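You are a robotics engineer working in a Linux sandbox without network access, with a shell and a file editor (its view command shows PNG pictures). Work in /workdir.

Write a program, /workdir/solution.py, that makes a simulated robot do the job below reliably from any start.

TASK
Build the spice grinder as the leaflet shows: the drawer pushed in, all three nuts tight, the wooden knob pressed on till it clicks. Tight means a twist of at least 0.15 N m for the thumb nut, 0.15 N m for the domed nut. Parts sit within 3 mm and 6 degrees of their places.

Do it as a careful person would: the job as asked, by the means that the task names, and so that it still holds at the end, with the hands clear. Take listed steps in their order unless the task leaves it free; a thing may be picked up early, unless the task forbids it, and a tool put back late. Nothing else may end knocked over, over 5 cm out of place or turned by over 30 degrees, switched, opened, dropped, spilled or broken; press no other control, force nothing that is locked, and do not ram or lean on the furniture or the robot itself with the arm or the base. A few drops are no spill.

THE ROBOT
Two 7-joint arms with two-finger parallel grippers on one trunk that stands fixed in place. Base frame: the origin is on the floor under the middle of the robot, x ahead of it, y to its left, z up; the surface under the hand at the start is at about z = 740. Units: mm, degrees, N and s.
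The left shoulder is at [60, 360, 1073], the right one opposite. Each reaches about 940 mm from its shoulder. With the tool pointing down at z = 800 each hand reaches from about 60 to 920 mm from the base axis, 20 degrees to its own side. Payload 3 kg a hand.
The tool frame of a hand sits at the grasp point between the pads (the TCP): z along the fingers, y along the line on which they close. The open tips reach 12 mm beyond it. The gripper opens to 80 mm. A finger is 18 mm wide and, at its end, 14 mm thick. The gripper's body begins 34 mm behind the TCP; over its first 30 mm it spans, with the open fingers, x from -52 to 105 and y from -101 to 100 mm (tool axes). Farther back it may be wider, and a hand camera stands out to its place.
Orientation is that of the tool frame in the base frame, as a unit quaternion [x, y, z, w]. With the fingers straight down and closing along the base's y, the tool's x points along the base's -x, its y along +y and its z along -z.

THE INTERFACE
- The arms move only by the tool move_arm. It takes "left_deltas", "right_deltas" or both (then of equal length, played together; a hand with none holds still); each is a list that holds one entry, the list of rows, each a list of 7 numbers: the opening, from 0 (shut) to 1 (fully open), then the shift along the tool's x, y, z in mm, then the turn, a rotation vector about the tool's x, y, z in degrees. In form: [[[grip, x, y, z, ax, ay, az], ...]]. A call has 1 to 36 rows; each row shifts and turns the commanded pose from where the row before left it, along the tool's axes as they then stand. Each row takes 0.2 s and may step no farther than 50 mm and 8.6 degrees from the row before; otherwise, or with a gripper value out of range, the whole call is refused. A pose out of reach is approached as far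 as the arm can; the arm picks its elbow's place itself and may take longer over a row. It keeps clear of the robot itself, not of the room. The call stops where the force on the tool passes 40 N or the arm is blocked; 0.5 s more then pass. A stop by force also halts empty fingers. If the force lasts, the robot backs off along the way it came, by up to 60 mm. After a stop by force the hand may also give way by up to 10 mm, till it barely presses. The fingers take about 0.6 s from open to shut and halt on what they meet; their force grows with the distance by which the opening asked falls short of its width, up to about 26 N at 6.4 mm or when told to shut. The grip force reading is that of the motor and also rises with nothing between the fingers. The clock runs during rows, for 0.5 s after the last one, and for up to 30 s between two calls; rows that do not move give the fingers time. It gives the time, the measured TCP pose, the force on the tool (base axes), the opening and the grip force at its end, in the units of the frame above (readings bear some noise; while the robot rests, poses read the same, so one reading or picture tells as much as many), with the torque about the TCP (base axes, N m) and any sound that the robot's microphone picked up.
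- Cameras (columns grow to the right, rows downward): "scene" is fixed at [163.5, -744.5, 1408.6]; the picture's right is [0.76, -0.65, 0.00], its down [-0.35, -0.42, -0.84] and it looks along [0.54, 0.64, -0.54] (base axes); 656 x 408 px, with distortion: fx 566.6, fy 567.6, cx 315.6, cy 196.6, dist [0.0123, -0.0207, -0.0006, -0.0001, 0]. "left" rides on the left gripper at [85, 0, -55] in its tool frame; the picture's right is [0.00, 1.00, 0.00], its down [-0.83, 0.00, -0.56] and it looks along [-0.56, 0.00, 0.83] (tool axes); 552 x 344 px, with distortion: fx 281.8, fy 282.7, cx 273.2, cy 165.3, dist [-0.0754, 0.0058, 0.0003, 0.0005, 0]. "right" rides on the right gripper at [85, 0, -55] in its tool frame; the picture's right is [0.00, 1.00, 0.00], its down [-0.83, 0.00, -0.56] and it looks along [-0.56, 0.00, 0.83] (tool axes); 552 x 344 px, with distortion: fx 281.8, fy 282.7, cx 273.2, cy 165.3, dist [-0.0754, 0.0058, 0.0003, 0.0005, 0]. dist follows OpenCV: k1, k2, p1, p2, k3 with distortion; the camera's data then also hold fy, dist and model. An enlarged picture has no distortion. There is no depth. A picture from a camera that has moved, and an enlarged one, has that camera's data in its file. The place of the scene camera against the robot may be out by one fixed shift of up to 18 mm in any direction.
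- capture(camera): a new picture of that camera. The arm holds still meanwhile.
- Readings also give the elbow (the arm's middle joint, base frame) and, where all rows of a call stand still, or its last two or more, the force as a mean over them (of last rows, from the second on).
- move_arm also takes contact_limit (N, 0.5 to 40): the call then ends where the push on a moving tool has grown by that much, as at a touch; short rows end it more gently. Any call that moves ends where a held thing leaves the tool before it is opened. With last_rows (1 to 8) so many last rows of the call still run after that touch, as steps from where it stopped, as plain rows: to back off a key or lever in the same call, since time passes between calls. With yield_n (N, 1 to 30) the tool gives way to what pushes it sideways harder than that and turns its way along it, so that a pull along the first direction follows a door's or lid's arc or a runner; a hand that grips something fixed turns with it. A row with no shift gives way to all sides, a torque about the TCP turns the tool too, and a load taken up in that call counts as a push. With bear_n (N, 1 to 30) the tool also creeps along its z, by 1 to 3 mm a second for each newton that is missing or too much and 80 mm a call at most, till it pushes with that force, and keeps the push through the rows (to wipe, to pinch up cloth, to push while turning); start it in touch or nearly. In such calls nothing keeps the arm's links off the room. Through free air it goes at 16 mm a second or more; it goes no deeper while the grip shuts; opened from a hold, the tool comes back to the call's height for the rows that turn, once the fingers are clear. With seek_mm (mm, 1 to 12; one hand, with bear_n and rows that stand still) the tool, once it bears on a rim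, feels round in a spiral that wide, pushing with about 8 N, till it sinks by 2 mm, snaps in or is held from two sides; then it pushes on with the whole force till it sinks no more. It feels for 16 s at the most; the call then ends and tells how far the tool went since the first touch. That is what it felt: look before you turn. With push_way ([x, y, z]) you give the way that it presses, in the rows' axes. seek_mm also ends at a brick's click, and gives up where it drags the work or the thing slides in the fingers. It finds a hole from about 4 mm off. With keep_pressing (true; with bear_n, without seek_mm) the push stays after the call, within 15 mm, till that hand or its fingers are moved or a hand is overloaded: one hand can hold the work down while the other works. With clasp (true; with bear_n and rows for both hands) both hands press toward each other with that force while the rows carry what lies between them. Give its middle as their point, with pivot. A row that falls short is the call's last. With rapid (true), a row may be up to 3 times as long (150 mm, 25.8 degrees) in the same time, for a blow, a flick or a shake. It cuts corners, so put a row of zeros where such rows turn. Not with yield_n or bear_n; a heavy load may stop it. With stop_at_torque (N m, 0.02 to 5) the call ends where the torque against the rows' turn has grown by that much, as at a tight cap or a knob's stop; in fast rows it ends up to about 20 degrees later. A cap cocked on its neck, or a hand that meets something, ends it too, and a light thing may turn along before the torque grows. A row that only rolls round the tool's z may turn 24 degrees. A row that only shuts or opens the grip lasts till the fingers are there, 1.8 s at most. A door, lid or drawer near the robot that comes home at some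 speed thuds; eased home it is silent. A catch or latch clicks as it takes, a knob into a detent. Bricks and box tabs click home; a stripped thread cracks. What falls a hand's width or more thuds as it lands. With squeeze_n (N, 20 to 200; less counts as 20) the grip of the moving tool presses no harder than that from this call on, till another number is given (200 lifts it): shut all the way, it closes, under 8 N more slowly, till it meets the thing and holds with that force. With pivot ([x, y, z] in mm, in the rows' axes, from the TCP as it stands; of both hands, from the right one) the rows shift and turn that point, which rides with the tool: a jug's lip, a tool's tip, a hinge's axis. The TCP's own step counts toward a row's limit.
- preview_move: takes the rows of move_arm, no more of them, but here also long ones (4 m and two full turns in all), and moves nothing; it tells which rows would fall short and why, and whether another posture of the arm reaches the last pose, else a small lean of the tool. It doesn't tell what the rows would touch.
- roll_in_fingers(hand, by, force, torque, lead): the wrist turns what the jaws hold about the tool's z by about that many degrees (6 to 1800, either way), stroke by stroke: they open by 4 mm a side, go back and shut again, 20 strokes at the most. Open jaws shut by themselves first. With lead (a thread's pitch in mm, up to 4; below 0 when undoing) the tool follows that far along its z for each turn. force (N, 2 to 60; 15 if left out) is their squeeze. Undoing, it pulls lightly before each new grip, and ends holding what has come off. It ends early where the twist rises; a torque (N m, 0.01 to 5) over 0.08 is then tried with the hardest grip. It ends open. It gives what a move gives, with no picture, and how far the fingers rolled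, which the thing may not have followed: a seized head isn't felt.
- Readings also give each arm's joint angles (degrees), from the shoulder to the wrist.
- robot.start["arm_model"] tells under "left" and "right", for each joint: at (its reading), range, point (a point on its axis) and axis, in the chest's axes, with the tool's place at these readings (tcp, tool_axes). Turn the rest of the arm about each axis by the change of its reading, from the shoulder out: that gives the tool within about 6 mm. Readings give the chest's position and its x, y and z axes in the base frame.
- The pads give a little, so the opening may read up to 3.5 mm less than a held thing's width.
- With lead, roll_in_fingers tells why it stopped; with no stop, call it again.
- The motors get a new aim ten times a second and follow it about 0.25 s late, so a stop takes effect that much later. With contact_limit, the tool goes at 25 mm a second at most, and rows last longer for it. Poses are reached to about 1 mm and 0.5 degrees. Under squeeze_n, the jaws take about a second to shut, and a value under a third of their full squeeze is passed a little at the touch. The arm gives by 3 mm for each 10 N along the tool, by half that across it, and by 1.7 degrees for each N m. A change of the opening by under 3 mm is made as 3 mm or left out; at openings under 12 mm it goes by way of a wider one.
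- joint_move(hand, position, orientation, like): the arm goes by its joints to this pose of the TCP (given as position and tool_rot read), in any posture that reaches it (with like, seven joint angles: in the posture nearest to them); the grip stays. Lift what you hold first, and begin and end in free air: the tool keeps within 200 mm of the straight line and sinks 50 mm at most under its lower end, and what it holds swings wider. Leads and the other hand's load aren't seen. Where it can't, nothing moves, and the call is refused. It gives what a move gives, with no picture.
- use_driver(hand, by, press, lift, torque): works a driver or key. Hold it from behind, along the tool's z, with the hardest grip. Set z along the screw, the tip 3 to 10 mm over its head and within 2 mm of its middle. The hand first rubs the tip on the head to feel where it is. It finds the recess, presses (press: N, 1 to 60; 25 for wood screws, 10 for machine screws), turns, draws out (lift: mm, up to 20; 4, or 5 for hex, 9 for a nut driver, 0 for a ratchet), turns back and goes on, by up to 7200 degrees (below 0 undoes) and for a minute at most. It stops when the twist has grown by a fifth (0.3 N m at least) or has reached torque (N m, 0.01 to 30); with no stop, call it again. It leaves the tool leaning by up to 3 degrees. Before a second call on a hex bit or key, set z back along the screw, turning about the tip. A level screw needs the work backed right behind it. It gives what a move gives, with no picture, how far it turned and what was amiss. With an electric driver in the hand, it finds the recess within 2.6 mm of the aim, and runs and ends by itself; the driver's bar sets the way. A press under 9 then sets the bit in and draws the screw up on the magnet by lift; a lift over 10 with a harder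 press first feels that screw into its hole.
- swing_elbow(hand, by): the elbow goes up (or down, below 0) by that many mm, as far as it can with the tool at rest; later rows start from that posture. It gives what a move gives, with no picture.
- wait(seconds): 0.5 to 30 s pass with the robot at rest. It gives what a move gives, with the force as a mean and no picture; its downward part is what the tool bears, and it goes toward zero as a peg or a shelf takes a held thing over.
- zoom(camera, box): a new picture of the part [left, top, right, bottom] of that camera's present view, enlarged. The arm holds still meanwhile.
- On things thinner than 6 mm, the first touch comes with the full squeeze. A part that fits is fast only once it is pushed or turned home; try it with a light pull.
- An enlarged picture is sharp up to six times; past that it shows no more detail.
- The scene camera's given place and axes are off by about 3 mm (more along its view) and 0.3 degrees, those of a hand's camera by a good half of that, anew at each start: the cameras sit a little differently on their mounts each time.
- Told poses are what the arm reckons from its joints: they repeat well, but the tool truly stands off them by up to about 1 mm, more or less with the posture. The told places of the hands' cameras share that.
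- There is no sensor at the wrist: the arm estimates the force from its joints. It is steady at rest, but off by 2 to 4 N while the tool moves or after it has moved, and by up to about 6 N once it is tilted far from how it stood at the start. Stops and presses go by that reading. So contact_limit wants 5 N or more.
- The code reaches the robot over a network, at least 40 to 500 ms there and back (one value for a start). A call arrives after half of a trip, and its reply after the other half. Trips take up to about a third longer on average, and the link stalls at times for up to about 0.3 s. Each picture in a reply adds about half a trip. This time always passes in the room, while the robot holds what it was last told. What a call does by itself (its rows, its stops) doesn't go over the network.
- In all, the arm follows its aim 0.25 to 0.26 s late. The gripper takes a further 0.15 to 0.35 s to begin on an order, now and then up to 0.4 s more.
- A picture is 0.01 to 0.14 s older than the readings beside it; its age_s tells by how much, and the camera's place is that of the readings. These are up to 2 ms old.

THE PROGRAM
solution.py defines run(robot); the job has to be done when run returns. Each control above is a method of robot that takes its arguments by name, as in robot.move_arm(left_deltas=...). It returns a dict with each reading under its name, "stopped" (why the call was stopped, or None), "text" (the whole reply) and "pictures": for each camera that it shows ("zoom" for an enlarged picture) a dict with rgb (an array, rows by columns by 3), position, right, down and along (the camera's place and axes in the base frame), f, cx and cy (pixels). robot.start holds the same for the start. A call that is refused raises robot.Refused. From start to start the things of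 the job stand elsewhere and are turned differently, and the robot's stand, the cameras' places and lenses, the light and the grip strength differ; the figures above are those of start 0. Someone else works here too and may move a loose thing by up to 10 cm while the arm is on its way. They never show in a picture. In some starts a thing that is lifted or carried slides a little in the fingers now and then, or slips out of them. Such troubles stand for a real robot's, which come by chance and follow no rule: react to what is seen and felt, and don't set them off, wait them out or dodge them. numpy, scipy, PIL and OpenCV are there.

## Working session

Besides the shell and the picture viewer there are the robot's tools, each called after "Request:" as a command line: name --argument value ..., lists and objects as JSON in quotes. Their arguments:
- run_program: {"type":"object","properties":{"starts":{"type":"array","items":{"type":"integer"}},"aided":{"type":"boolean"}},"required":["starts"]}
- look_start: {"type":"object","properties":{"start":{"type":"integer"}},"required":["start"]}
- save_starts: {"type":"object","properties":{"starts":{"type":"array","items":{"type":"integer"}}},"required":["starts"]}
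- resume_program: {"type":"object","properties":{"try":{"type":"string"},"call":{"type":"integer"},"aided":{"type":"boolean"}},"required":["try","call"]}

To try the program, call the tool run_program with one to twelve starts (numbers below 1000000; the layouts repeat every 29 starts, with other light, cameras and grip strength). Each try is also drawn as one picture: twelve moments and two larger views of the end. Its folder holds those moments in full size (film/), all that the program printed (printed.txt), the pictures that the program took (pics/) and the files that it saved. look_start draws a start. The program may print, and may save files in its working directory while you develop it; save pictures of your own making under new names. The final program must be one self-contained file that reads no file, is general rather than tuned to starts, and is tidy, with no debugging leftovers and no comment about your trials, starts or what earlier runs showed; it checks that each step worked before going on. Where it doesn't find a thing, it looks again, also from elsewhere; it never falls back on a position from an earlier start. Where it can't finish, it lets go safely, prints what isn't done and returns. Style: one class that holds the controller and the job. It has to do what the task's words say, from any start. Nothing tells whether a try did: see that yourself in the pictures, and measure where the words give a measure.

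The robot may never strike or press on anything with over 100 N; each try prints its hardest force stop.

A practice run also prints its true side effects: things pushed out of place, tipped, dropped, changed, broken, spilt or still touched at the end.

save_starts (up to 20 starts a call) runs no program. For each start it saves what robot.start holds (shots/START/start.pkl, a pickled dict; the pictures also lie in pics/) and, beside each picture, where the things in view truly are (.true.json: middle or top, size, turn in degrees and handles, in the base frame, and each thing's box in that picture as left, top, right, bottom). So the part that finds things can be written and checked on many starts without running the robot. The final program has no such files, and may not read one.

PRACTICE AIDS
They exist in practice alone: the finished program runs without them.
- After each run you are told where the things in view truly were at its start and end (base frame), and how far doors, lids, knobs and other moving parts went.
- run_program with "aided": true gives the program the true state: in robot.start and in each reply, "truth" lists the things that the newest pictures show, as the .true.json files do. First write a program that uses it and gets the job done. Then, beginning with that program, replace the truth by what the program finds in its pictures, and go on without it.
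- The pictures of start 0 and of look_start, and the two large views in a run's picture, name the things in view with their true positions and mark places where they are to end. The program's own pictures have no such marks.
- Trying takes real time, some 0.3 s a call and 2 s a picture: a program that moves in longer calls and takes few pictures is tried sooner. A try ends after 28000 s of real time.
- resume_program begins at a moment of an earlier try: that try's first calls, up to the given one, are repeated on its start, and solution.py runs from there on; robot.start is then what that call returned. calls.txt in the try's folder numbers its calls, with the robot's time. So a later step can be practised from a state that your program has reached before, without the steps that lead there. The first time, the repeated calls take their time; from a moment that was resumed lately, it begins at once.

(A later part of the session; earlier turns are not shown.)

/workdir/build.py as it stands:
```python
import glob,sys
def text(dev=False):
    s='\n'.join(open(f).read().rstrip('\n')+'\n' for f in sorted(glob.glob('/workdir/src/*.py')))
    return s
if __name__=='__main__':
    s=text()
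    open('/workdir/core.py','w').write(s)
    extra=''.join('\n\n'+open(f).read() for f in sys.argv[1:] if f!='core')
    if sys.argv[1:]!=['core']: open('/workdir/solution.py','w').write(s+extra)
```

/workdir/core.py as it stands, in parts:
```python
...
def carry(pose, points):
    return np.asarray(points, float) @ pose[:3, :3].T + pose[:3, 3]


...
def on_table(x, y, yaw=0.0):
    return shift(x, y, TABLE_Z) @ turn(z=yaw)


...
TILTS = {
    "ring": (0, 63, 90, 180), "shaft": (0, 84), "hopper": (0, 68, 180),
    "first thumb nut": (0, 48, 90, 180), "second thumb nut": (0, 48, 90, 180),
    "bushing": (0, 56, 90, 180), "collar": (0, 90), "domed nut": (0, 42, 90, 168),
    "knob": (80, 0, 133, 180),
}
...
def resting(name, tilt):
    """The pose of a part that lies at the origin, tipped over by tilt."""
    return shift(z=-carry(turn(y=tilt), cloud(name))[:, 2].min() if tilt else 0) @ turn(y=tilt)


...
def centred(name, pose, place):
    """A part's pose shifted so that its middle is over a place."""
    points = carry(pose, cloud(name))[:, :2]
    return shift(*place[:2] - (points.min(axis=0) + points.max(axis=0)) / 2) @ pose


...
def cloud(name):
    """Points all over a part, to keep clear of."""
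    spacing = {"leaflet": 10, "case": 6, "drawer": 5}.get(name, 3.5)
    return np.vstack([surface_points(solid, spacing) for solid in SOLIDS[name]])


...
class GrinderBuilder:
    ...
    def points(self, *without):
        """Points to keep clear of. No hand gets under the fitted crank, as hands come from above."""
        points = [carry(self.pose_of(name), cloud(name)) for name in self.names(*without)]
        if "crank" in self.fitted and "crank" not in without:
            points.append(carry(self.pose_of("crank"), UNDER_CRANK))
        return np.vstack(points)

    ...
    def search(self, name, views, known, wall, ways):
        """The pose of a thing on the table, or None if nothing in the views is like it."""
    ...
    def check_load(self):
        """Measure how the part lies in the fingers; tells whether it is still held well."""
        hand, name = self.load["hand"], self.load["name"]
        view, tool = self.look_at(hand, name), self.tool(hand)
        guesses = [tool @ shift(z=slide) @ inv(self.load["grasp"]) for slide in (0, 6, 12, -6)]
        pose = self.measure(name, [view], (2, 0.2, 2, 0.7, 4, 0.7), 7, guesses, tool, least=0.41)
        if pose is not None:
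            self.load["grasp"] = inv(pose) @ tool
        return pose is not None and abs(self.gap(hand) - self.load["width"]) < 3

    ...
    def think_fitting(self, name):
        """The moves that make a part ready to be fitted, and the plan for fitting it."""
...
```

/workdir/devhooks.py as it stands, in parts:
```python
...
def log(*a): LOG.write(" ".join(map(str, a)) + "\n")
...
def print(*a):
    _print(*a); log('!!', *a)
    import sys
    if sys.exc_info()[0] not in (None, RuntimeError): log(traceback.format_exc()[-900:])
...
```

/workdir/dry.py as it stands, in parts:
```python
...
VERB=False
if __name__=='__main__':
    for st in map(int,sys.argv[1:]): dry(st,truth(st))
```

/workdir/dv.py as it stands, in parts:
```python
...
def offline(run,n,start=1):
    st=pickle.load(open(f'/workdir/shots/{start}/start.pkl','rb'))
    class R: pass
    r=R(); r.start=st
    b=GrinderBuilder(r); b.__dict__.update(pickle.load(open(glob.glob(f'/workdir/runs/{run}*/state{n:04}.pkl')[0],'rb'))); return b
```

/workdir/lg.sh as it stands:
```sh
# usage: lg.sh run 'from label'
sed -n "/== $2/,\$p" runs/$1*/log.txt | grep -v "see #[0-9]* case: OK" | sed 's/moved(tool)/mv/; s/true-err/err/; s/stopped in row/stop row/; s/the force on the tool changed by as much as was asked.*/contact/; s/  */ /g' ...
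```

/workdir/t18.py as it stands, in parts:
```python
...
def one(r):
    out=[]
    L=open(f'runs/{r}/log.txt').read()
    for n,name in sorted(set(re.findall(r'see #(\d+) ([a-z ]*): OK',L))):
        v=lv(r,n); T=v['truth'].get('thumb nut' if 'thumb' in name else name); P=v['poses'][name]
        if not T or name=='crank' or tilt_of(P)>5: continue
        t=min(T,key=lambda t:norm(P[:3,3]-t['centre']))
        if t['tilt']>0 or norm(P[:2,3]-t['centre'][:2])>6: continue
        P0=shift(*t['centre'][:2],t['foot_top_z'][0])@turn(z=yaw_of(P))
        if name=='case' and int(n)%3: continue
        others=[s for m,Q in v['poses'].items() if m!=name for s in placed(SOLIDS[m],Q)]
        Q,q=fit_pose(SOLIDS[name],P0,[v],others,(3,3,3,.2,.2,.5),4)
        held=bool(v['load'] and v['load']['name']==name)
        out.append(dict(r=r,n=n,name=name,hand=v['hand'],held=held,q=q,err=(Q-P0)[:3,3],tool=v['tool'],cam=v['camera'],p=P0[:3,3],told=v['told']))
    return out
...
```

Request:
run_program --starts '[0,1,2,7,11,16,17,18,19,4]' --aided true

```text
start 0: the program ran to its end; ended at 1294 s after 607 calls; force stops 0; side effects: none; picture: runs/041_start0/film.png
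truly, at the start (base frame, mm): spice grinder case middle [726.0, 45.0, 813.0], turned 67.0 degrees; grinder drawer middle [537.0, 155.0, 762.0], turned -121.0 degrees; grinding ring middle [503.0, 8.0, 751.0], turned -130.0 degrees; cone shaft middle [743.0, 229.0, 791.0], turned -116.0 degrees; copper hopper middle [515.0, 315.0, 761.0], turned 106.0 degrees; iron bridge middle [758.0, -213.0, 754.0], turned -84.0 degrees; white bushing middle [811.0, -134.0, 747.0], turned -85.0 degrees; notched collar middle [528.0, -116.0, 744.0], turned 111.0 degrees; red crank middle [574.0, -133.0, 758.0], turned 7.0 degrees; thumb nut middle [526.0, -266.0, 747.0], turned 1.0 degrees; thumb nut middle [693.0, -366.0, 747.0], turned -23.0 degrees; domed nut middle [593.0, 26.0, 749.0], turned -48.0 degrees; wooden knob middle [417.0, -63.0, 754.0], turned 151.0 degrees; grinder parts rest middle [730.0, -217.0, 745.0], turned -84.0 degrees
truly, at the end (base frame, mm): spice grinder case middle [679.0, 22.0, 813.0], turned -161.0 degrees; grinder drawer middle [672.0, 43.0, 776.0], turned -161.0 degrees; grinding ring middle [680.0, 22.0, 821.0], turned -148.0 degrees; cone shaft middle [679.0, 22.0, 862.0], turned 9.0 degrees; copper hopper middle [680.0, 22.0, 843.0], turned 105.0 degrees; iron bridge middle [679.0, 23.0, 868.0], turned -161.0 degrees; white bushing middle [679.0, 22.0, 874.0], turned -117.0 degrees; notched collar middle [678.0, 22.0, 886.0], turned 124.0 degrees; red crank middle [636.0, 8.0, 902.0], turned -162.0 degrees; thumb nut middle [622.0, 3.0, 879.0], turned 96.0 degrees; thumb nut middle [736.0, 41.0, 879.0], turned -122.0 degrees; domed nut middle [677.0, 22.0, 909.0], turned 18.0 degrees; wooden knob middle [593.0, -6.0, 915.0], turned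 93.0 degrees
bushing: the bushing slipped out of the fingers

start 1: the program ran to its end; ended at 1314 s after 619 calls; force stops 0; side effects: none; picture: runs/041_start1/film.png
truly, at the start (base frame, mm): spice grinder case middle [707.0, 21.0, 813.0], turned -96.0 degrees; grinder drawer middle [674.0, 173.0, 762.0], turned -89.0 degrees; grinding ring middle [474.0, 0.0, 751.0], turned 90.0 degrees; cone shaft middle [759.0, 292.0, 791.0], turned -108.0 degrees; copper hopper middle [505.0, 264.0, 761.0], turned 15.0 degrees; iron bridge middle [729.0, -166.0, 754.0], turned -102.0 degrees; white bushing middle [835.0, 12.0, 747.0], turned -68.0 degrees; notched collar middle [745.0, -362.0, 744.0], turned 55.0 degrees; red crank middle [596.0, -285.0, 752.0], turned 74.0 degrees; thumb nut middle [529.0, -314.0, 747.0], turned 17.0 degrees; thumb nut middle [579.0, -118.0, 747.0], turned 94.0 degrees; domed nut middle [546.0, 50.0, 749.0], turned 24.0 degrees; wooden knob middle [504.0, -146.0, 754.0], turned -142.0 degrees; grinder parts rest middle [702.0, -160.0, 745.0], turned -102.0 degrees; leaflet middle [909.0, -348.0, 873.0], turned -90.0 degrees
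truly, at the end (base frame, mm): spice grinder case middle [621.0, -3.0, 813.0], turned -175.0 degrees; grinder drawer middle [619.0, 19.0, 776.0], turned -175.0 degrees; grinding ring middle [622.0, -3.0, 821.0], turned 50.0 degrees; cone shaft middle [621.0, -3.0, 862.0], turned -4.0 degrees; copper hopper middle [621.0, -3.0, 843.0], turned 20.0 degrees; iron bridge middle [622.0, -2.0, 868.0], turned -175.0 degrees; white bushing middle [621.0, -3.0, 874.0], turned -130.0 degrees; notched collar middle [620.0, -3.0, 886.0], turned 64.0 degrees; red crank middle [577.0, -7.0, 902.0], turned -175.0 degrees; thumb nut middle [561.0, -8.0, 879.0], turned 102.0 degrees; thumb nut middle [681.0, 3.0, 879.0], turned -61.0 degrees; domed nut middle [619.0, -3.0, 909.0], turned -87.0 degrees; wooden knob middle [531.0, -11.0, 915.0], turned 171.0 degrees

start 2: the program ran to its end; ended at 1631 s after 619 calls; force stops 0; side effects: none; picture: runs/041_start2/film.png
truly, at the start (base frame, mm): spice grinder case middle [669.0, 47.0, 813.0], turned -88.0 degrees; grinder drawer middle [835.0, 28.0, 762.0], turned -154.0 degrees; grinding ring middle [683.0, 217.0, 751.0], turned 140.0 degrees; cone shaft middle [776.0, 317.0, 791.0], turned -78.0 degrees; copper hopper middle [643.0, 406.0, 761.0], turned -63.0 degrees; iron bridge middle [758.0, -156.0, 754.0], turned -98.0 degrees; white bushing middle [442.0, 148.0, 747.0], turned -54.0 degrees; notched collar middle [514.0, -270.0, 744.0], turned -155.0 degrees; red crank middle [407.0, -101.0, 752.0], turned 118.0 degrees; thumb nut middle [486.0, 8.0, 747.0], turned 109.0 degrees; thumb nut middle [490.0, 91.0, 747.0], turned 153.0 degrees; domed nut middle [542.0, -13.0, 749.0], turned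 172.0 degrees; wooden knob middle [599.0, -81.0, 754.0], turned -130.0 degrees; grinder parts rest middle [730.0, -152.0, 745.0], turned -98.0 degrees; leaflet middle [949.0, -279.0, 873.0], turned -90.0 degrees
truly, at the end (base frame, mm): spice grinder case middle [655.0, 35.0, 813.0], turned -105.0 degrees; grinder drawer middle [633.0, 41.0, 776.0], turned -105.0 degrees; grinding ring middle [655.0, 36.0, 821.0], turned 147.0 degrees; cone shaft middle [654.0, 35.0, 862.0], turned 66.0 degrees; copper hopper middle [654.0, 36.0, 843.0], turned -107.0 degrees; iron bridge middle [655.0, 36.0, 868.0], turned -105.0 degrees; white bushing middle [654.0, 35.0, 873.0], turned -150.0 degrees; notched collar middle [654.0, 35.0, 885.0], turned -140.0 degrees; red crank middle [643.0, -8.0, 902.0], turned -105.0 degrees; thumb nut middle [670.0, 93.0, 879.0], turned -111.0 degrees; thumb nut middle [639.0, -23.0, 879.0], turned 66.0 degrees; domed nut middle [654.0, 33.0, 909.0], turned -150.0 degrees; wooden knob middle [631.0, -52.0, 915.0], turned -78.0 degrees
tighten first: the case is not where it was

start 7: the program ran to its end; ended at 1409 s after 588 calls; force stops 0; side effects: none; picture: runs/041_start7/film.png
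truly, at the start (base frame, mm): spice grinder case middle [783.0, 105.0, 813.0], turned 9.0 degrees; grinder drawer middle [655.0, 288.0, 762.0], turned -91.0 degrees; grinding ring middle [752.0, 500.0, 751.0], turned -45.0 degrees; cone shaft middle [897.0, 236.0, 791.0], turned -101.0 degrees; copper hopper middle [495.0, 337.0, 761.0], turned -167.0 degrees; iron bridge middle [821.0, -128.0, 754.0], turned -98.0 degrees; white bushing middle [647.0, 128.0, 747.0], turned -52.0 degrees; notched collar middle [689.0, -29.0, 744.0], turned 72.0 degrees; red crank middle [500.0, 117.0, 752.0], turned 153.0 degrees; thumb nut middle [700.0, -293.0, 747.0], turned 36.0 degrees; thumb nut middle [616.0, -169.0, 747.0], turned 90.0 degrees; domed nut middle [664.0, 67.0, 749.0], turned -151.0 degrees; wooden knob middle [617.0, -57.0, 754.0], turned 54.0 degrees
truly, at the end (base frame, mm): spice grinder case middle [703.0, 103.0, 813.0], turned 2.0 degrees; grinder drawer middle [704.0, 81.0, 776.0], turned 2.0 degrees; grinding ring middle [702.0, 103.0, 821.0], turned -89.0 degrees; cone shaft middle [703.0, 103.0, 862.0], turned 173.0 degrees; copper hopper middle [702.0, 103.0, 843.0], turned -165.0 degrees; iron bridge middle [703.0, 103.0, 868.0], turned -178.0 degrees; notched collar middle [704.0, 103.0, 885.0], turned 0.0 degrees; red crank middle [748.0, 105.0, 902.0], turned 2.0 degrees; thumb nut middle [643.0, 101.0, 879.0], turned -69.0 degrees; thumb nut middle [763.0, 105.0, 879.0], turned 142.0 degrees; domed nut middle [705.0, 103.0, 909.0], turned -88.0 degrees; wooden knob middle [794.0, 106.0, 915.0], turned -12.0 degrees

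start 11: the program ran to its end; ended at 475 s after 222 calls; force stops 0; side effects: none; picture: runs/041_start11/film.png
truly, at the start (base frame, mm): spice grinder case middle [805.0, 92.0, 813.0], turned -116.0 degrees; grinder drawer middle [627.0, 282.0, 762.0], turned -124.0 degrees; grinding ring middle [839.0, 391.0, 751.0], turned 144.0 degrees; cone shaft middle [841.0, 294.0, 791.0], turned -82.0 degrees; copper hopper middle [633.0, 440.0, 761.0], turned -174.0 degrees; iron bridge middle [846.0, -194.0, 754.0], turned -86.0 degrees; white bushing middle [670.0, 40.0, 747.0], turned 47.0 degrees; notched collar middle [529.0, -130.0, 744.0], turned 117.0 degrees; red crank middle [694.0, -132.0, 752.0], turned 113.0 degrees; thumb nut middle [660.0, -293.0, 747.0], turned -58.0 degrees; thumb nut middle [627.0, 121.0, 747.0], turned 143.0 degrees; domed nut middle [555.0, -67.0, 749.0], turned 46.0 degrees; wooden knob middle [405.0, -192.0, 754.0], turned -116.0 degrees; grinder parts rest middle [818.0, -195.0, 745.0], turned -86.0 degrees; leaflet middle [1010.0, -261.0, 873.0], turned -83.0 degrees
truly, at the end (base frame, mm): spice grinder case middle [623.0, 42.0, 813.0], turned -119.0 degrees; grinder drawer middle [604.0, 53.0, 776.0], turned -119.0 degrees; grinding ring middle [788.0, 438.0, 751.0], turned -48.0 degrees; cone shaft middle [841.0, 294.0, 791.0], turned -82.0 degrees; copper hopper middle [633.0, 440.0, 761.0], turned -174.0 degrees; iron bridge middle [846.0, -194.0, 754.0], turned -86.0 degrees; white bushing middle [474.0, -49.0, 747.0], turned 158.0 degrees; notched collar middle [529.0, -130.0, 744.0], turned 117.0 degrees; red crank middle [694.0, -132.0, 752.0], turned 113.0 degrees; thumb nut middle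 [660.0, -293.0, 747.0], turned -58.0 degrees; thumb nut middle [479.0, 240.0, 747.0], turned 142.0 degrees; domed nut middle [555.0, -67.0, 749.0], turned 46.0 degrees; wooden knob middle [405.0, -192.0, 754.0], turned -116.0 degrees
case: the bushing slipped out of the fingers
ring: the ring slipped out of the fingers
ring: the ring cannot be taken
ring: the ring cannot be taken
ring: the ring cannot be taken
ring: the ring cannot be taken
ring: the ring cannot be taken
ring: the ring cannot be taken
ring: the ring cannot be taken

start 16: the program ran to its end; ended at 816 s after 378 calls; force stops 0; side effects: none; picture: runs/041_start16/film.png
truly, at the start (base frame, mm): spice grinder case middle [694.0, 52.0, 813.0], turned 56.0 degrees; grinder drawer middle [604.0, 292.0, 762.0], turned 66.0 degrees; grinding ring middle [857.0, 186.0, 751.0], turned 86.0 degrees; cone shaft middle [723.0, 199.0, 791.0], turned -55.0 degrees; copper hopper middle [616.0, 429.0, 761.0], turned -172.0 degrees; iron bridge middle [808.0, -180.0, 754.0], turned -90.0 degrees; white bushing middle [512.0, 43.0, 747.0], turned 135.0 degrees; notched collar middle [613.0, -289.0, 744.0], turned -127.0 degrees; red crank middle [854.0, -30.0, 752.0], turned 96.0 degrees; thumb nut middle [753.0, -76.0, 747.0], turned 79.0 degrees; thumb nut middle [578.0, -193.0, 747.0], turned -97.0 degrees; domed nut middle [483.0, -43.0, 749.0], turned 109.0 degrees; wooden knob middle [625.0, -94.0, 754.0], turned -137.0 degrees; grinder parts rest middle [780.0, -180.0, 745.0], turned -90.0 degrees; leaflet middle [1026.0, -300.0, 873.0], turned -95.0 degrees
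truly, at the end (base frame, mm): spice grinder case middle [640.0, 77.0, 813.0], turned -161.0 degrees; grinder drawer middle [633.0, 98.0, 776.0], turned -161.0 degrees; grinding ring middle [640.0, 77.0, 821.0], turned 146.0 degrees; cone shaft middle [640.0, 77.0, 861.0], turned -71.0 degrees; copper hopper middle [640.0, 77.0, 843.0], turned -168.0 degrees; iron bridge middle [640.0, 77.0, 868.0], turned -161.0 degrees; white bushing middle [512.0, 43.0, 747.0], turned 135.0 degrees; notched collar middle [613.0, -289.0, 744.0], turned -127.0 degrees; red crank middle [854.0, -30.0, 752.0], turned 96.0 degrees; thumb nut middle [804.0, -18.0, 751.0], turned 23.0 degrees; thumb nut middle [583.0, 58.0, 880.0], turned -155.0 degrees; domed nut middle [483.0, -43.0, 749.0], turned 109.0 degrees; wooden knob middle [625.0, -94.0, 754.0], turned -137.0 degrees; grinder parts rest middle [780.0, -180.0, 745.0], turned -90.0 degrees
ring: the ring slipped out of the fingers
second thumb nut: the second thumb nut is not where it was
second thumb nut: the second thumb nut slipped out of the fingers
second thumb nut: the second thumb nut is out of reach
second thumb nut: the second thumb nut is out of reach
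second thumb nut: the second thumb nut is out of reach
second thumb nut: the second thumb nut is out of reach
second thumb nut: the second thumb nut is out of reach
second thumb nut: the second thumb nut is out of reach

start 17: the program ran to its end; ended at 1378 s after 564 calls; force stops 0; side effects: none; picture: runs/041_start17/film.png
truly, at the start (base frame, mm): spice grinder case middle [742.0, 48.0, 813.0], turned -90.0 degrees; grinder drawer middle [550.0, 204.0, 762.0], turned 113.0 degrees; grinding ring middle [830.0, 215.0, 751.0], turned -24.0 degrees; cone shaft middle [823.0, 334.0, 791.0], turned -71.0 degrees; copper hopper middle [509.0, 405.0, 761.0], turned 86.0 degrees; iron bridge middle [785.0, -155.0, 754.0], turned -106.0 degrees; white bushing middle [551.0, 90.0, 747.0], turned 146.0 degrees; notched collar middle [622.0, -6.0, 744.0], turned 26.0 degrees; red crank middle [880.0, 74.0, 752.0], turned -53.0 degrees; thumb nut middle [681.0, -332.0, 747.0], turned 31.0 degrees; thumb nut middle [444.0, -154.0, 747.0], turned 178.0 degrees; domed nut middle [803.0, -331.0, 749.0], turned 149.0 degrees; wooden knob middle [502.0, -63.0, 754.0], turned -173.0 degrees; grinder parts rest middle [759.0, -147.0, 745.0], turned -106.0 degrees
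truly, at the end (base frame, mm): spice grinder case middle [708.0, 20.0, 813.0], turned -144.0 degrees; grinder drawer middle [695.0, 38.0, 776.0], turned -144.0 degrees; grinding ring middle [709.0, 21.0, 821.0], turned -4.0 degrees; cone shaft middle [708.0, 20.0, 862.0], turned -154.0 degrees; copper hopper middle [708.0, 21.0, 843.0], turned 78.0 degrees; iron bridge middle [708.0, 20.0, 868.0], turned -144.0 degrees; white bushing middle [708.0, 20.0, 874.0], turned -159.0 degrees; notched collar middle [707.0, 20.0, 886.0], turned 58.0 degrees; red crank middle [671.0, -6.0, 902.0], turned -145.0 degrees; thumb nut middle [756.0, 56.0, 879.0], turned -40.0 degrees; thumb nut middle [660.0, -15.0, 879.0], turned -87.0 degrees; domed nut middle [706.0, 19.0, 909.0], turned -10.0 degrees; wooden knob middle [634.0, -32.0, 915.0], turned -97.0 degrees

start 18: the program ran to its end; ended at 1403 s after 547 calls; force stops 0; side effects: none; picture: runs/041_start18/film.png
truly, at the start (base frame, mm): spice grinder case middle [491.0, 107.0, 813.0], turned -122.0 degrees; grinder drawer middle [742.0, 33.0, 762.0], turned -172.0 degrees; grinding ring middle [847.0, 277.0, 751.0], turned -16.0 degrees; cone shaft middle [775.0, 184.0, 791.0], turned -130.0 degrees; copper hopper middle [590.0, 321.0, 761.0], turned 146.0 degrees; iron bridge middle [743.0, -159.0, 754.0], turned -90.0 degrees; white bushing middle [857.0, 40.0, 747.0], turned -61.0 degrees; notched collar middle [776.0, -276.0, 744.0], turned 161.0 degrees; red crank middle [640.0, -323.0, 752.0], turned 81.0 degrees; thumb nut middle [557.0, -160.0, 747.0], turned 70.0 degrees; thumb nut middle [506.0, -68.0, 747.0], turned 174.0 degrees; domed nut middle [580.0, -292.0,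 749.0], turned 73.0 degrees; wooden knob middle [477.0, -174.0, 754.0], turned 92.0 degrees; grinder parts rest middle [715.0, -159.0, 745.0], turned -90.0 degrees
truly, at the end (base frame, mm): spice grinder case middle [578.0, 60.0, 813.0], turned -105.0 degrees; grinder drawer middle [557.0, 65.0, 776.0], turned -105.0 degrees; grinding ring middle [578.0, 61.0, 821.0], turned 14.0 degrees; cone shaft middle [578.0, 60.0, 862.0], turned 67.0 degrees; copper hopper middle [577.0, 60.0, 843.0], turned 161.0 degrees; iron bridge middle [578.0, 60.0, 868.0], turned -105.0 degrees; notched collar middle [578.0, 59.0, 885.0], turned -180.0 degrees; red crank middle [567.0, 17.0, 902.0], turned -104.0 degrees; thumb nut middle [594.0, 118.0, 879.0], turned 13.0 degrees; thumb nut middle [562.0, 2.0, 879.0], turned -106.0 degrees; domed nut middle [577.0, 58.0, 909.0], turned -150.0 degrees; wooden knob middle [555.0, -27.0, 916.0], turned -32.0 degrees

start 19: the program ran to its end; ended at 1259 s after 527 calls; force stops 1, the hardest at 41 N; side effects: none; picture: runs/041_start19/film.png
truly, at the start (base frame, mm): spice grinder case middle [681.0, 12.0, 813.0], turned -101.0 degrees; grinder drawer middle [474.0, 248.0, 762.0], turned -146.0 degrees; grinding ring middle [880.0, -63.0, 751.0], turned -159.0 degrees; cone shaft middle [717.0, 245.0, 791.0], turned -76.0 degrees; copper hopper middle [484.0, -45.0, 761.0], turned 75.0 degrees; iron bridge middle [736.0, -209.0, 754.0], turned -88.0 degrees; white bushing middle [679.0, -118.0, 747.0], turned -93.0 degrees; notched collar middle [447.0, -238.0, 744.0], turned 113.0 degrees; red crank middle [697.0, -383.0, 752.0], turned -105.0 degrees; thumb nut middle [489.0, -444.0,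 747.0], turned 120.0 degrees; thumb nut middle [779.0, -110.0, 747.0], turned -90.0 degrees; domed nut middle [478.0, -300.0, 749.0], turned -32.0 degrees; wooden knob middle [594.0, -279.0, 754.0], turned -123.0 degrees; grinder parts rest middle [708.0, -209.0, 745.0], turned -88.0 degrees; leaflet middle [947.0, -399.0, 873.0], turned -82.0 degrees
truly, at the end (base frame, mm): spice grinder case middle [642.0, 0.0, 813.0], turned -147.0 degrees; grinder drawer middle [630.0, 18.0, 776.0], turned -147.0 degrees; grinding ring middle [643.0, 0.0, 821.0], turned -51.0 degrees; cone shaft middle [642.0, -1.0, 862.0], turned -66.0 degrees; copper hopper middle [643.0, 0.0, 843.0], turned 80.0 degrees; iron bridge middle [642.0, 0.0, 868.0], turned -147.0 degrees; notched collar middle [641.0, -1.0, 885.0], turned 101.0 degrees; red crank middle [604.0, -25.0, 902.0], turned -147.0 degrees; thumb nut middle [692.0, 32.0, 879.0], turned 18.0 degrees; thumb nut middle [592.0, -33.0, 879.0], turned -2.0 degrees; domed nut middle [640.0, -1.0, 909.0], turned -105.0 degrees; wooden knob middle [566.0, -50.0, 915.0], turned -118.0 degrees

start 4: the program ran to its end; ended at 1284 s after 531 calls; force stops 0; side effects: none; picture: runs/041_start4/film.png
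truly, at the start (base frame, mm): spice grinder case middle [828.0, 62.0, 813.0], turned -23.0 degrees; grinder drawer middle [602.0, 101.0, 762.0], turned -106.0 degrees; grinding ring middle [766.0, -79.0, 751.0], turned 175.0 degrees; cone shaft middle [783.0, 221.0, 791.0], turned -101.0 degrees; copper hopper middle [660.0, 252.0, 761.0], turned -158.0 degrees; iron bridge middle [733.0, -284.0, 754.0], turned -110.0 degrees; white bushing middle [445.0, 95.0, 747.0], turned 152.0 degrees; notched collar middle [560.0, -285.0, 744.0], turned -103.0 degrees; red crank middle [621.0, -462.0, 752.0], turned 129.0 degrees; thumb nut middle [514.0, -140.0, 747.0], turned 179.0 degrees; thumb nut middle [732.0, -174.0, 747.0], turned 62.0 degrees; domed nut middle [563.0, -48.0, 749.0], turned -19.0 degrees; wooden knob middle [447.0, -191.0, 754.0], turned -63.0 degrees; grinder parts rest middle [707.0, -275.0, 745.0], turned -110.0 degrees
truly, at the end (base frame, mm): spice grinder case middle [685.0, 57.0, 813.0], turned -88.0 degrees; grinder drawer middle [663.0, 55.0, 776.0], turned -88.0 degrees; grinding ring middle [685.0, 58.0, 821.0], turned 133.0 degrees; cone shaft middle [685.0, 56.0, 862.0], turned -97.0 degrees; copper hopper middle [686.0, 56.0, 843.0], turned 174.0 degrees; iron bridge middle [685.0, 57.0, 868.0], turned -88.0 degrees; notched collar middle [685.0, 55.0, 886.0], turned -87.0 degrees; red crank middle [687.0, 12.0, 902.0], turned -88.0 degrees; thumb nut middle [687.0, -3.0, 879.0], turned -29.0 degrees; thumb nut middle [683.0, 117.0, 879.0], turned 52.0 degrees; domed nut middle [685.0, 54.0, 909.0], turned -44.0 degrees; wooden knob middle [688.0, -34.0, 915.0], turned -87.0 degrees
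```

```bash
cd /workdir; sh lg.sh 041_start11 "ring" 250 | head -14; sh lg.sh 041_start16 "second thumb" 250 | head -28; grep -h AUDIT runs/041*/log.txt | sed 's/.*\(crank\)/crank/; s/thumb[^;]*; //g' | cut -c1-200
```

```text
== ring (call 111, 228 s, real 245)
 pick ring left at [841. 390. 766.] heading 45 lean [0. 0. 0.]
 see #115 ring: OK q0.83 c0.64 [839.79 391.48 739.98] y0.00 t0.14 mv [-0.21 1.74 0.01] [ 0.09 -0.11 0. ] err [ 0.76 0.47 -0.27] yaw 144.0 tilt 0
 #120 242s l {'contact_limit': 10} p[839.7, 391.7, 765.7] F[-1.9, 1.2, 1.4] gap 69.0 
 gap 51.0
 #123 248s l {} p[839.5, 391.6, 855.3] F[-0.5, 0.7, -0.4] gap 0.0 stop row 4 (left hand): the held thing left the tool; the commanded pose is now the 
!! ring: the ring slipped out of the fingers
== RECOVER (call 123, 248 s, real 252)
 see #143 ring: OK q0.46 c0.62 [787.98 437.51 761.49] y69.20 t179.71 mv [1.18 1.77 0.05] [-0.21 0.08 -0.03] err [ 0.02 -0.46 -0.26] yaw -48.0 tilt 180
 see #143 ring: OK q0.45 c0.62 [787.93 437.47 761.51] y62.08 t179.31 mv [-0.01 -0.06 0.12] [-0.4 -0.01 -0. ] err [ 0.04 -0.46 -0.24] yaw -48.0 tilt 180
 survey {'leafle': (1010.0, -259.0, -83), 'case': (622.0, 41.0, -119), 'hopper': (633.0, 438.0, 0), 'bridge': (845.0, -195.0, 94), 'rest': (818.0, -197.0, 93), 'crank': (710.0, -173.0, 113), 'knob': (396.0, -209.0, 64), 'collar': (528.0, -132.0, 0), 
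== RECOVERED (call 143, 288 s, real 280)
!! ring: the ring cannot be taken
== RECOVER (call 143, 288 s, real 291)
== second thumb nut (call 256, 592 s, real 444)
 pick second thumb nut right at [753. -76. 755.] heading 15 lean [-0. 0. -0.]
 see #260 second thumb nut: FAIL q0.06 c0.00 [744.41 -67.04 739.9 ] y0.00 t0.01 mv [ 5.87 10.84 0.07] [ 0.01 -0. -0. ] err [-58.59 -56.04 -0.1 ] yaw 82.0 tilt 0
!! second thumb nut: the second thumb nut is not where it was
== RECOVER (call 260, 598 s, real 446)
 see #280 second thumb nut: OK q0.51 c0.80 [801.93 -10.36 740.3 ] y-0.03 t0.45 mv [ 1.22 -0.63 -0.3 ] [-0.39 0.23 0.03] err [-1.07 0.58 0.3 ] yaw 82.0 tilt 0
 see #280 second thumb nut: OK q0.50 c0.80 [801.84 -10.27 740.36] y-0.03 t1.25 mv [ 0.12 0.03 -0.36] [-0.73 1.02 0. ] err [-1.1 0.59 0.36] yaw 82.0 tilt 0
 survey {'leafle': (1028.0, -299.0, -95), 'case': (640.0, 77.0, -161), 'rest': (781.0, -180.0, 90), 'crank': (859.0, -74.0, 96), 'knob': (611.0, -107.0, 43), 'collar': (613.0, -289.0, 0), 'bushin': (511.0, 44.0, 0), 'second': (802.0, -10.0, 0), 'dome
== RECOVERED (call 280, 638 s, real 467)
 pick second thumb nut right at [802. -10. 756.] heading 15 lean [ 0. -10. 0.]
 see #284 second thumb nut: OK q0.79 c0.81 [802.54 -11.15 739.66] y-0.03 t0.08 mv [-0.38 -1.03 0.41] [-0.01 -0.08 0. ] err [-0.47 -0.15 -0.34] yaw 82.0 tilt 0
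 #289 654s r {'contact_limit': 10} p[802.6, -11.2, 755.9] F[0.5, 1.1, 0.7] gap 39.9 
 gap 21.6
 put down [740. -60.07 740. ] y90.00 t0.00
 #292 659s r {} p[818.3, -65.5, 786.6] F[1.2, 0.2, 1.0] gap 0.0 stop row 4 (right hand): the held thing left the tool; the commanded pose is now the 
!! second thumb nut: the second thumb nut slipped out of the fingers
== RECOVER (call 292, 659 s, real 473)
 see #312 second thumb nut: OK q0.48 c0.78 [806.94 -25.48 752.06] y112.92 t90.16 mv [-0.25 -0.95 -0.27] [ 0.09 -0.12 2.04] err [ 0.22 -1.04 1.04] yaw 23.0 tilt 90
 see #312 second thumb nut: OK q0.47 c0.78 [807.02 -25.47 752.09] y113.25 t90.52 mv [-0.02 0.01 -0.22] [ 0.13 -0.17 -0.06] err [ 0.26 -1.04 1.03] yaw 23.0 tilt 90
 survey {'leafle': (1027.0, -298.0, -95), 'case': (641.0, 77.0, -161), 'rest': (780.0, -180.0, 90), 'crank': (859.0, -74.0, 96), 'knob': (611.0, -106.0, 42), 'collar': (612.0, -289.0, 0), 'bushin': (511.0, 44.0, 0), 'domed ': (483.0, -42.0, 0), 'seco
== RECOVERED (call 312, 699 s, real 493)
!! second thumb nut: the second thumb nut is out of reach
== RECOVER (call 312, 699 s, real 494)
 survey {'leafle': (1027.0, -299.0, -95), 'case': (641.0, 77.0, -161), 'rest': (780.0, -180.0, 90), 'crank': (859.0, -74.0, 96), 'knob': (611.0, -106.0, 43), 'collar': (613.0, -289.0, 0), 'bushin': (511.0, 44.0, 0), 'domed ': (483.0, -43.0, 0), 'seco
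== RECOVERED (call 325, 720 s, real 504)
!! second thumb nut: the second thumb nut is out of reach
== RECOVER (call 325, 720 s, real 505)
 survey {'leafle': (1028.0, -299.0, -95), 'case': (640.0, 77.0, -161), 'rest': (781.0, -180.0, 90), 'crank': (859.0, -74.0, 96), 'knob': (611.0, -107.0, 43), 'collar': (613.0, -290.0, 0), 'bushin': (511.0, 43.0, 0), 'domed ': (483.0, -43.0, 0), 'seco
crank [1.2, -0.8, -0.5] t2 y-1; domed [1.9, -0.7, -0.5] t2; knob [1.4, -1.5, -1.5] t2
crank [0.2, 0.1, -0.5] t2 y0; domed [2.0, -0.2, -0.5] t2; knob [1.4, 0.1, -1.5] t2
crank [73.8, 146.5, -150.5] t0 y-128; domed [128.3, -6.6, -160.5] t0; knob [221.3, -77.2, -162.5] t80
crank [-211.5, 170.8, -150.5] t0 y-103; domed [187.5, 62.3, -160.5] t0; knob [-19.1, 156.8, -162.5] t80
crank [1.2, -0.7, -0.5] t2 y-1; domed [2.2, -0.4, -0.5] t2; knob [1.4, -1.4, -1.5] t2
crank [0.4, 0.5, -0.5] t2 y1; domed [2.2, -0.4, -0.5] t2; knob [1.0, 0.3, -0.5] t2
crank [1.5, 0.3, -0.5] t2 y0; domed [2.2, -0.3, -0.5] t2; knob [2.0, 0.5, -1.5] t2
crank [0.6, -0.5, -0.5] t2 y0; domed [2.2, -0.4, -0.5] t2; knob [1.2, -0.7, -1.5] t2
crank [1.0, 0.4, -0.5] t2 y0; domed [3.0, -0.1, -0.5] t2; knob [2.0, -0.2, -1.5] t2
crank [1.0, 0.4, -0.5] t2 y0; domed [2.0, -0.1, -0.5] t2; knob [2.0, -0.2, -1.5] t2
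```

```bash
cd /workdir; export OMP_NUM_THREADS=1; cat > t34.py <<'E'
# feasibility of picking up dropped parts: t34.py names N seed
from dv import *
import re,collections
names=[n.replace('_',' ') for n in sys.argv[1].split(',')]; N=int(sys.argv[2])
runs=[f'041_start{s}' for s in (0,1,2,7,17,18,19,4)]+[f'039_start{s}' for s in (13,14,15,11)]
def scene(name,tilt,k):
    rng=np.random.default_rng(k+1000*tilt); r=runs[k%len(runs)]
    n=int(re.search(f'== {name} \\(call (\\d+)',open(f'runs/{r}/log.txt').read())[1]); b=offline(r,n,int(r.split('start')[1])); b.mishaps=[]
    p0=b.loose[name][:2,3]; pts=cKDTree(b.points(name))
    while True:
        p=p0+(b.loose['case'][:2,3]-p0)*rng.uniform(0,.8)*(rng.random()<.5)+rng.normal(size=2)*45
        P=centred(name,on_table(0,0,rng.uniform(0,360))@resting(name,tilt),p)
        if pts.query(carry(P,cloud(name)))[0].min()>2 and norm(p-b.loose['case'][:2,3])>70: break
    b.loose[name]=P; return b,r,p
if __name__=='__main__':
  for name in names:
    for tilt in TILTS[name]:
        out=[]; t=time.time(); cnt=[]
        for k in range(N):
            b,r,p=scene(name,tilt,k)
            near=cKDTree(b.points(name)).query(carry(b.loose[name],cloud(name)))[0].min()
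            try: m,_=b.think_fitting(name); cnt.append(len(m))
            except RuntimeError as e: out.append(f"{k}:R{min(norm(p-(60,360)),norm(p-(60,-360))):.0f}n{near:.0f}")
        print(name,tilt,f'fail {len(out)}/{N} moves {np.mean(cnt or [0]):.1f} {(time.time()-t)/N:.1f}s',*out[:8],flush=True)
E
python -c "import dv"; (timeout 570 python t34.py ring,first_thumb_nut,bushing,collar 12 > o1.txt 2>&1 &) ; timeout 570 python t34.py domed_nut,knob,shaft,hopper 12 > o2.txt 2>&1; sleep 5; cat o1.txt o2.txt
```

```text
ring 0 fail 1/12 moves 0.3 0.2s 6:R939n142
ring 63 fail 5/12 moves 2.0 1.1s 4:R791n17 5:R840n94 6:R789n25 7:R826n27 8:R759n21
ring 90 fail 4/12 moves 2.5 1.6s 1:R554n35 3:R616n42 6:R818n25 8:R845n62
ring 180 fail 12/12 moves 0.0 5.7s 0:R556n67 1:R542n53 2:R571n40 3:R691n110 4:R675n96 5:R810n84 6:R846n50 7:R821n52
first thumb nut 0 fail 1/12 moves 0.4 0.7s 10:R652n6
first thumb nut 48 fail 3/12 moves 1.3 1.0s 5:R564n30 9:R626n48 10:R720n25
first thumb nut 90 fail 4/12 moves 2.5 2.9s 1:R489n38 6:R707n4 9:R621n58 10:R690n35
domed nut 0 fail 0/12 moves 0.3 0.4s
domed nut 42 fail 1/12 moves 1.2 0.9s 11:R631n9
domed nut 90 fail 6/12 moves 2.3 3.9s 1:R520n48 3:R623n45 4:R651n6 8:R458n86 10:R618n71 11:R557n139
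domed nut 168 fail 6/12 moves 3.0 3.6s 2:R538n39 3:R502n96 7:R590n54 8:R538n25 9:R627n12 10:R609n79
knob 80 fail 1/12 moves 1.0 0.9s 8:R777n33
knob 0 fail 1/12 moves 0.1 0.3s 0:R619n4
knob 133 fail 6/12 moves 2.0 1.5s 1:R611n22 2:R598n12 5:R490n90 7:R662n31 8:R696n56 10:R710n33
knob 180 fail 12/12 moves 0.0 3.0s 0:R458n184 1:R481n76 2:R510n124 3:R644n66 4:R454n223 5:R530n77 6:R521n88 7:R485n150
shaft 0 fail 0/12 moves 0.2 0.1s
shaft 84 fail 4/12 moves 1.0 0.7s 3:R784n2 5:R807n58 7:R737n24 11:R803n111
hopper 0 fail 1/12 moves 0.0 0.2s 9:R552n9
hopper 68 fail 0/12 moves 1.1 0.7s
hopper 180 fail 12/12 moves 0.0 0.7s 0:R448n218 1:R455n64 2:R530n162 3:R574n10 4:R351n311 5:R578n128 6:R509n53 7:R661n97
```

```bash
cd /workdir; cat o1.txt | tail -n +8; grep -H "slipped\|shifted" runs/0[234]*/log.txt | sed 's/runs.//; s/.log.txt:!!//; s/ in the fingers//; s/ out of the fingers//' | awk -F: '{print $1 ":" $2}' | sed 's/ .*: the / /' | awk '{r=$1; $1=""; a[r]=a[r] ";" $0} END {for (k in a) print k, a[k]}' | sort
```

```text
first thumb nut 180 fail 12/12 moves 0.0 7.7s 0:R468n98 1:R465n70 2:R512n24 3:R615n18 4:R364n142 5:R592n20 6:R740n13 7:R566n40
bushing 0 fail 1/12 moves 0.5 0.5s 1:R849n74
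bushing 56 fail 2/12 moves 1.1 0.9s 1:R777n42 6:R590n8
029_start13 ; case slipped; case slipped
029_start14 ; case slipped; case slipped
029_start5 ; case slipped
034_start0 ; hopper slipped
034_start8 ; drawer slipped; collar slipped; crank slipped
035_start2 ; second thumb nut slipped
035_start6 ; drawer slipped; first thumb nut slipped
035_start7 ; bushing slipped; ring slipped; crank slipped
035_start8 ; bushing slipped
035_start9 ; collar slipped
038_start8 ; ring slipped
038_start9 ; ring slipped; domed nut slipped
039_start11 ; knob slipped; knob slipped
039_start16 ; drawer has shifted; ring slipped; bridge slipped
041_start0 ; bushing slipped
041_start11 ; bushing slipped; ring slipped
041_start16 ; ring slipped; second thumb nut slipped
```

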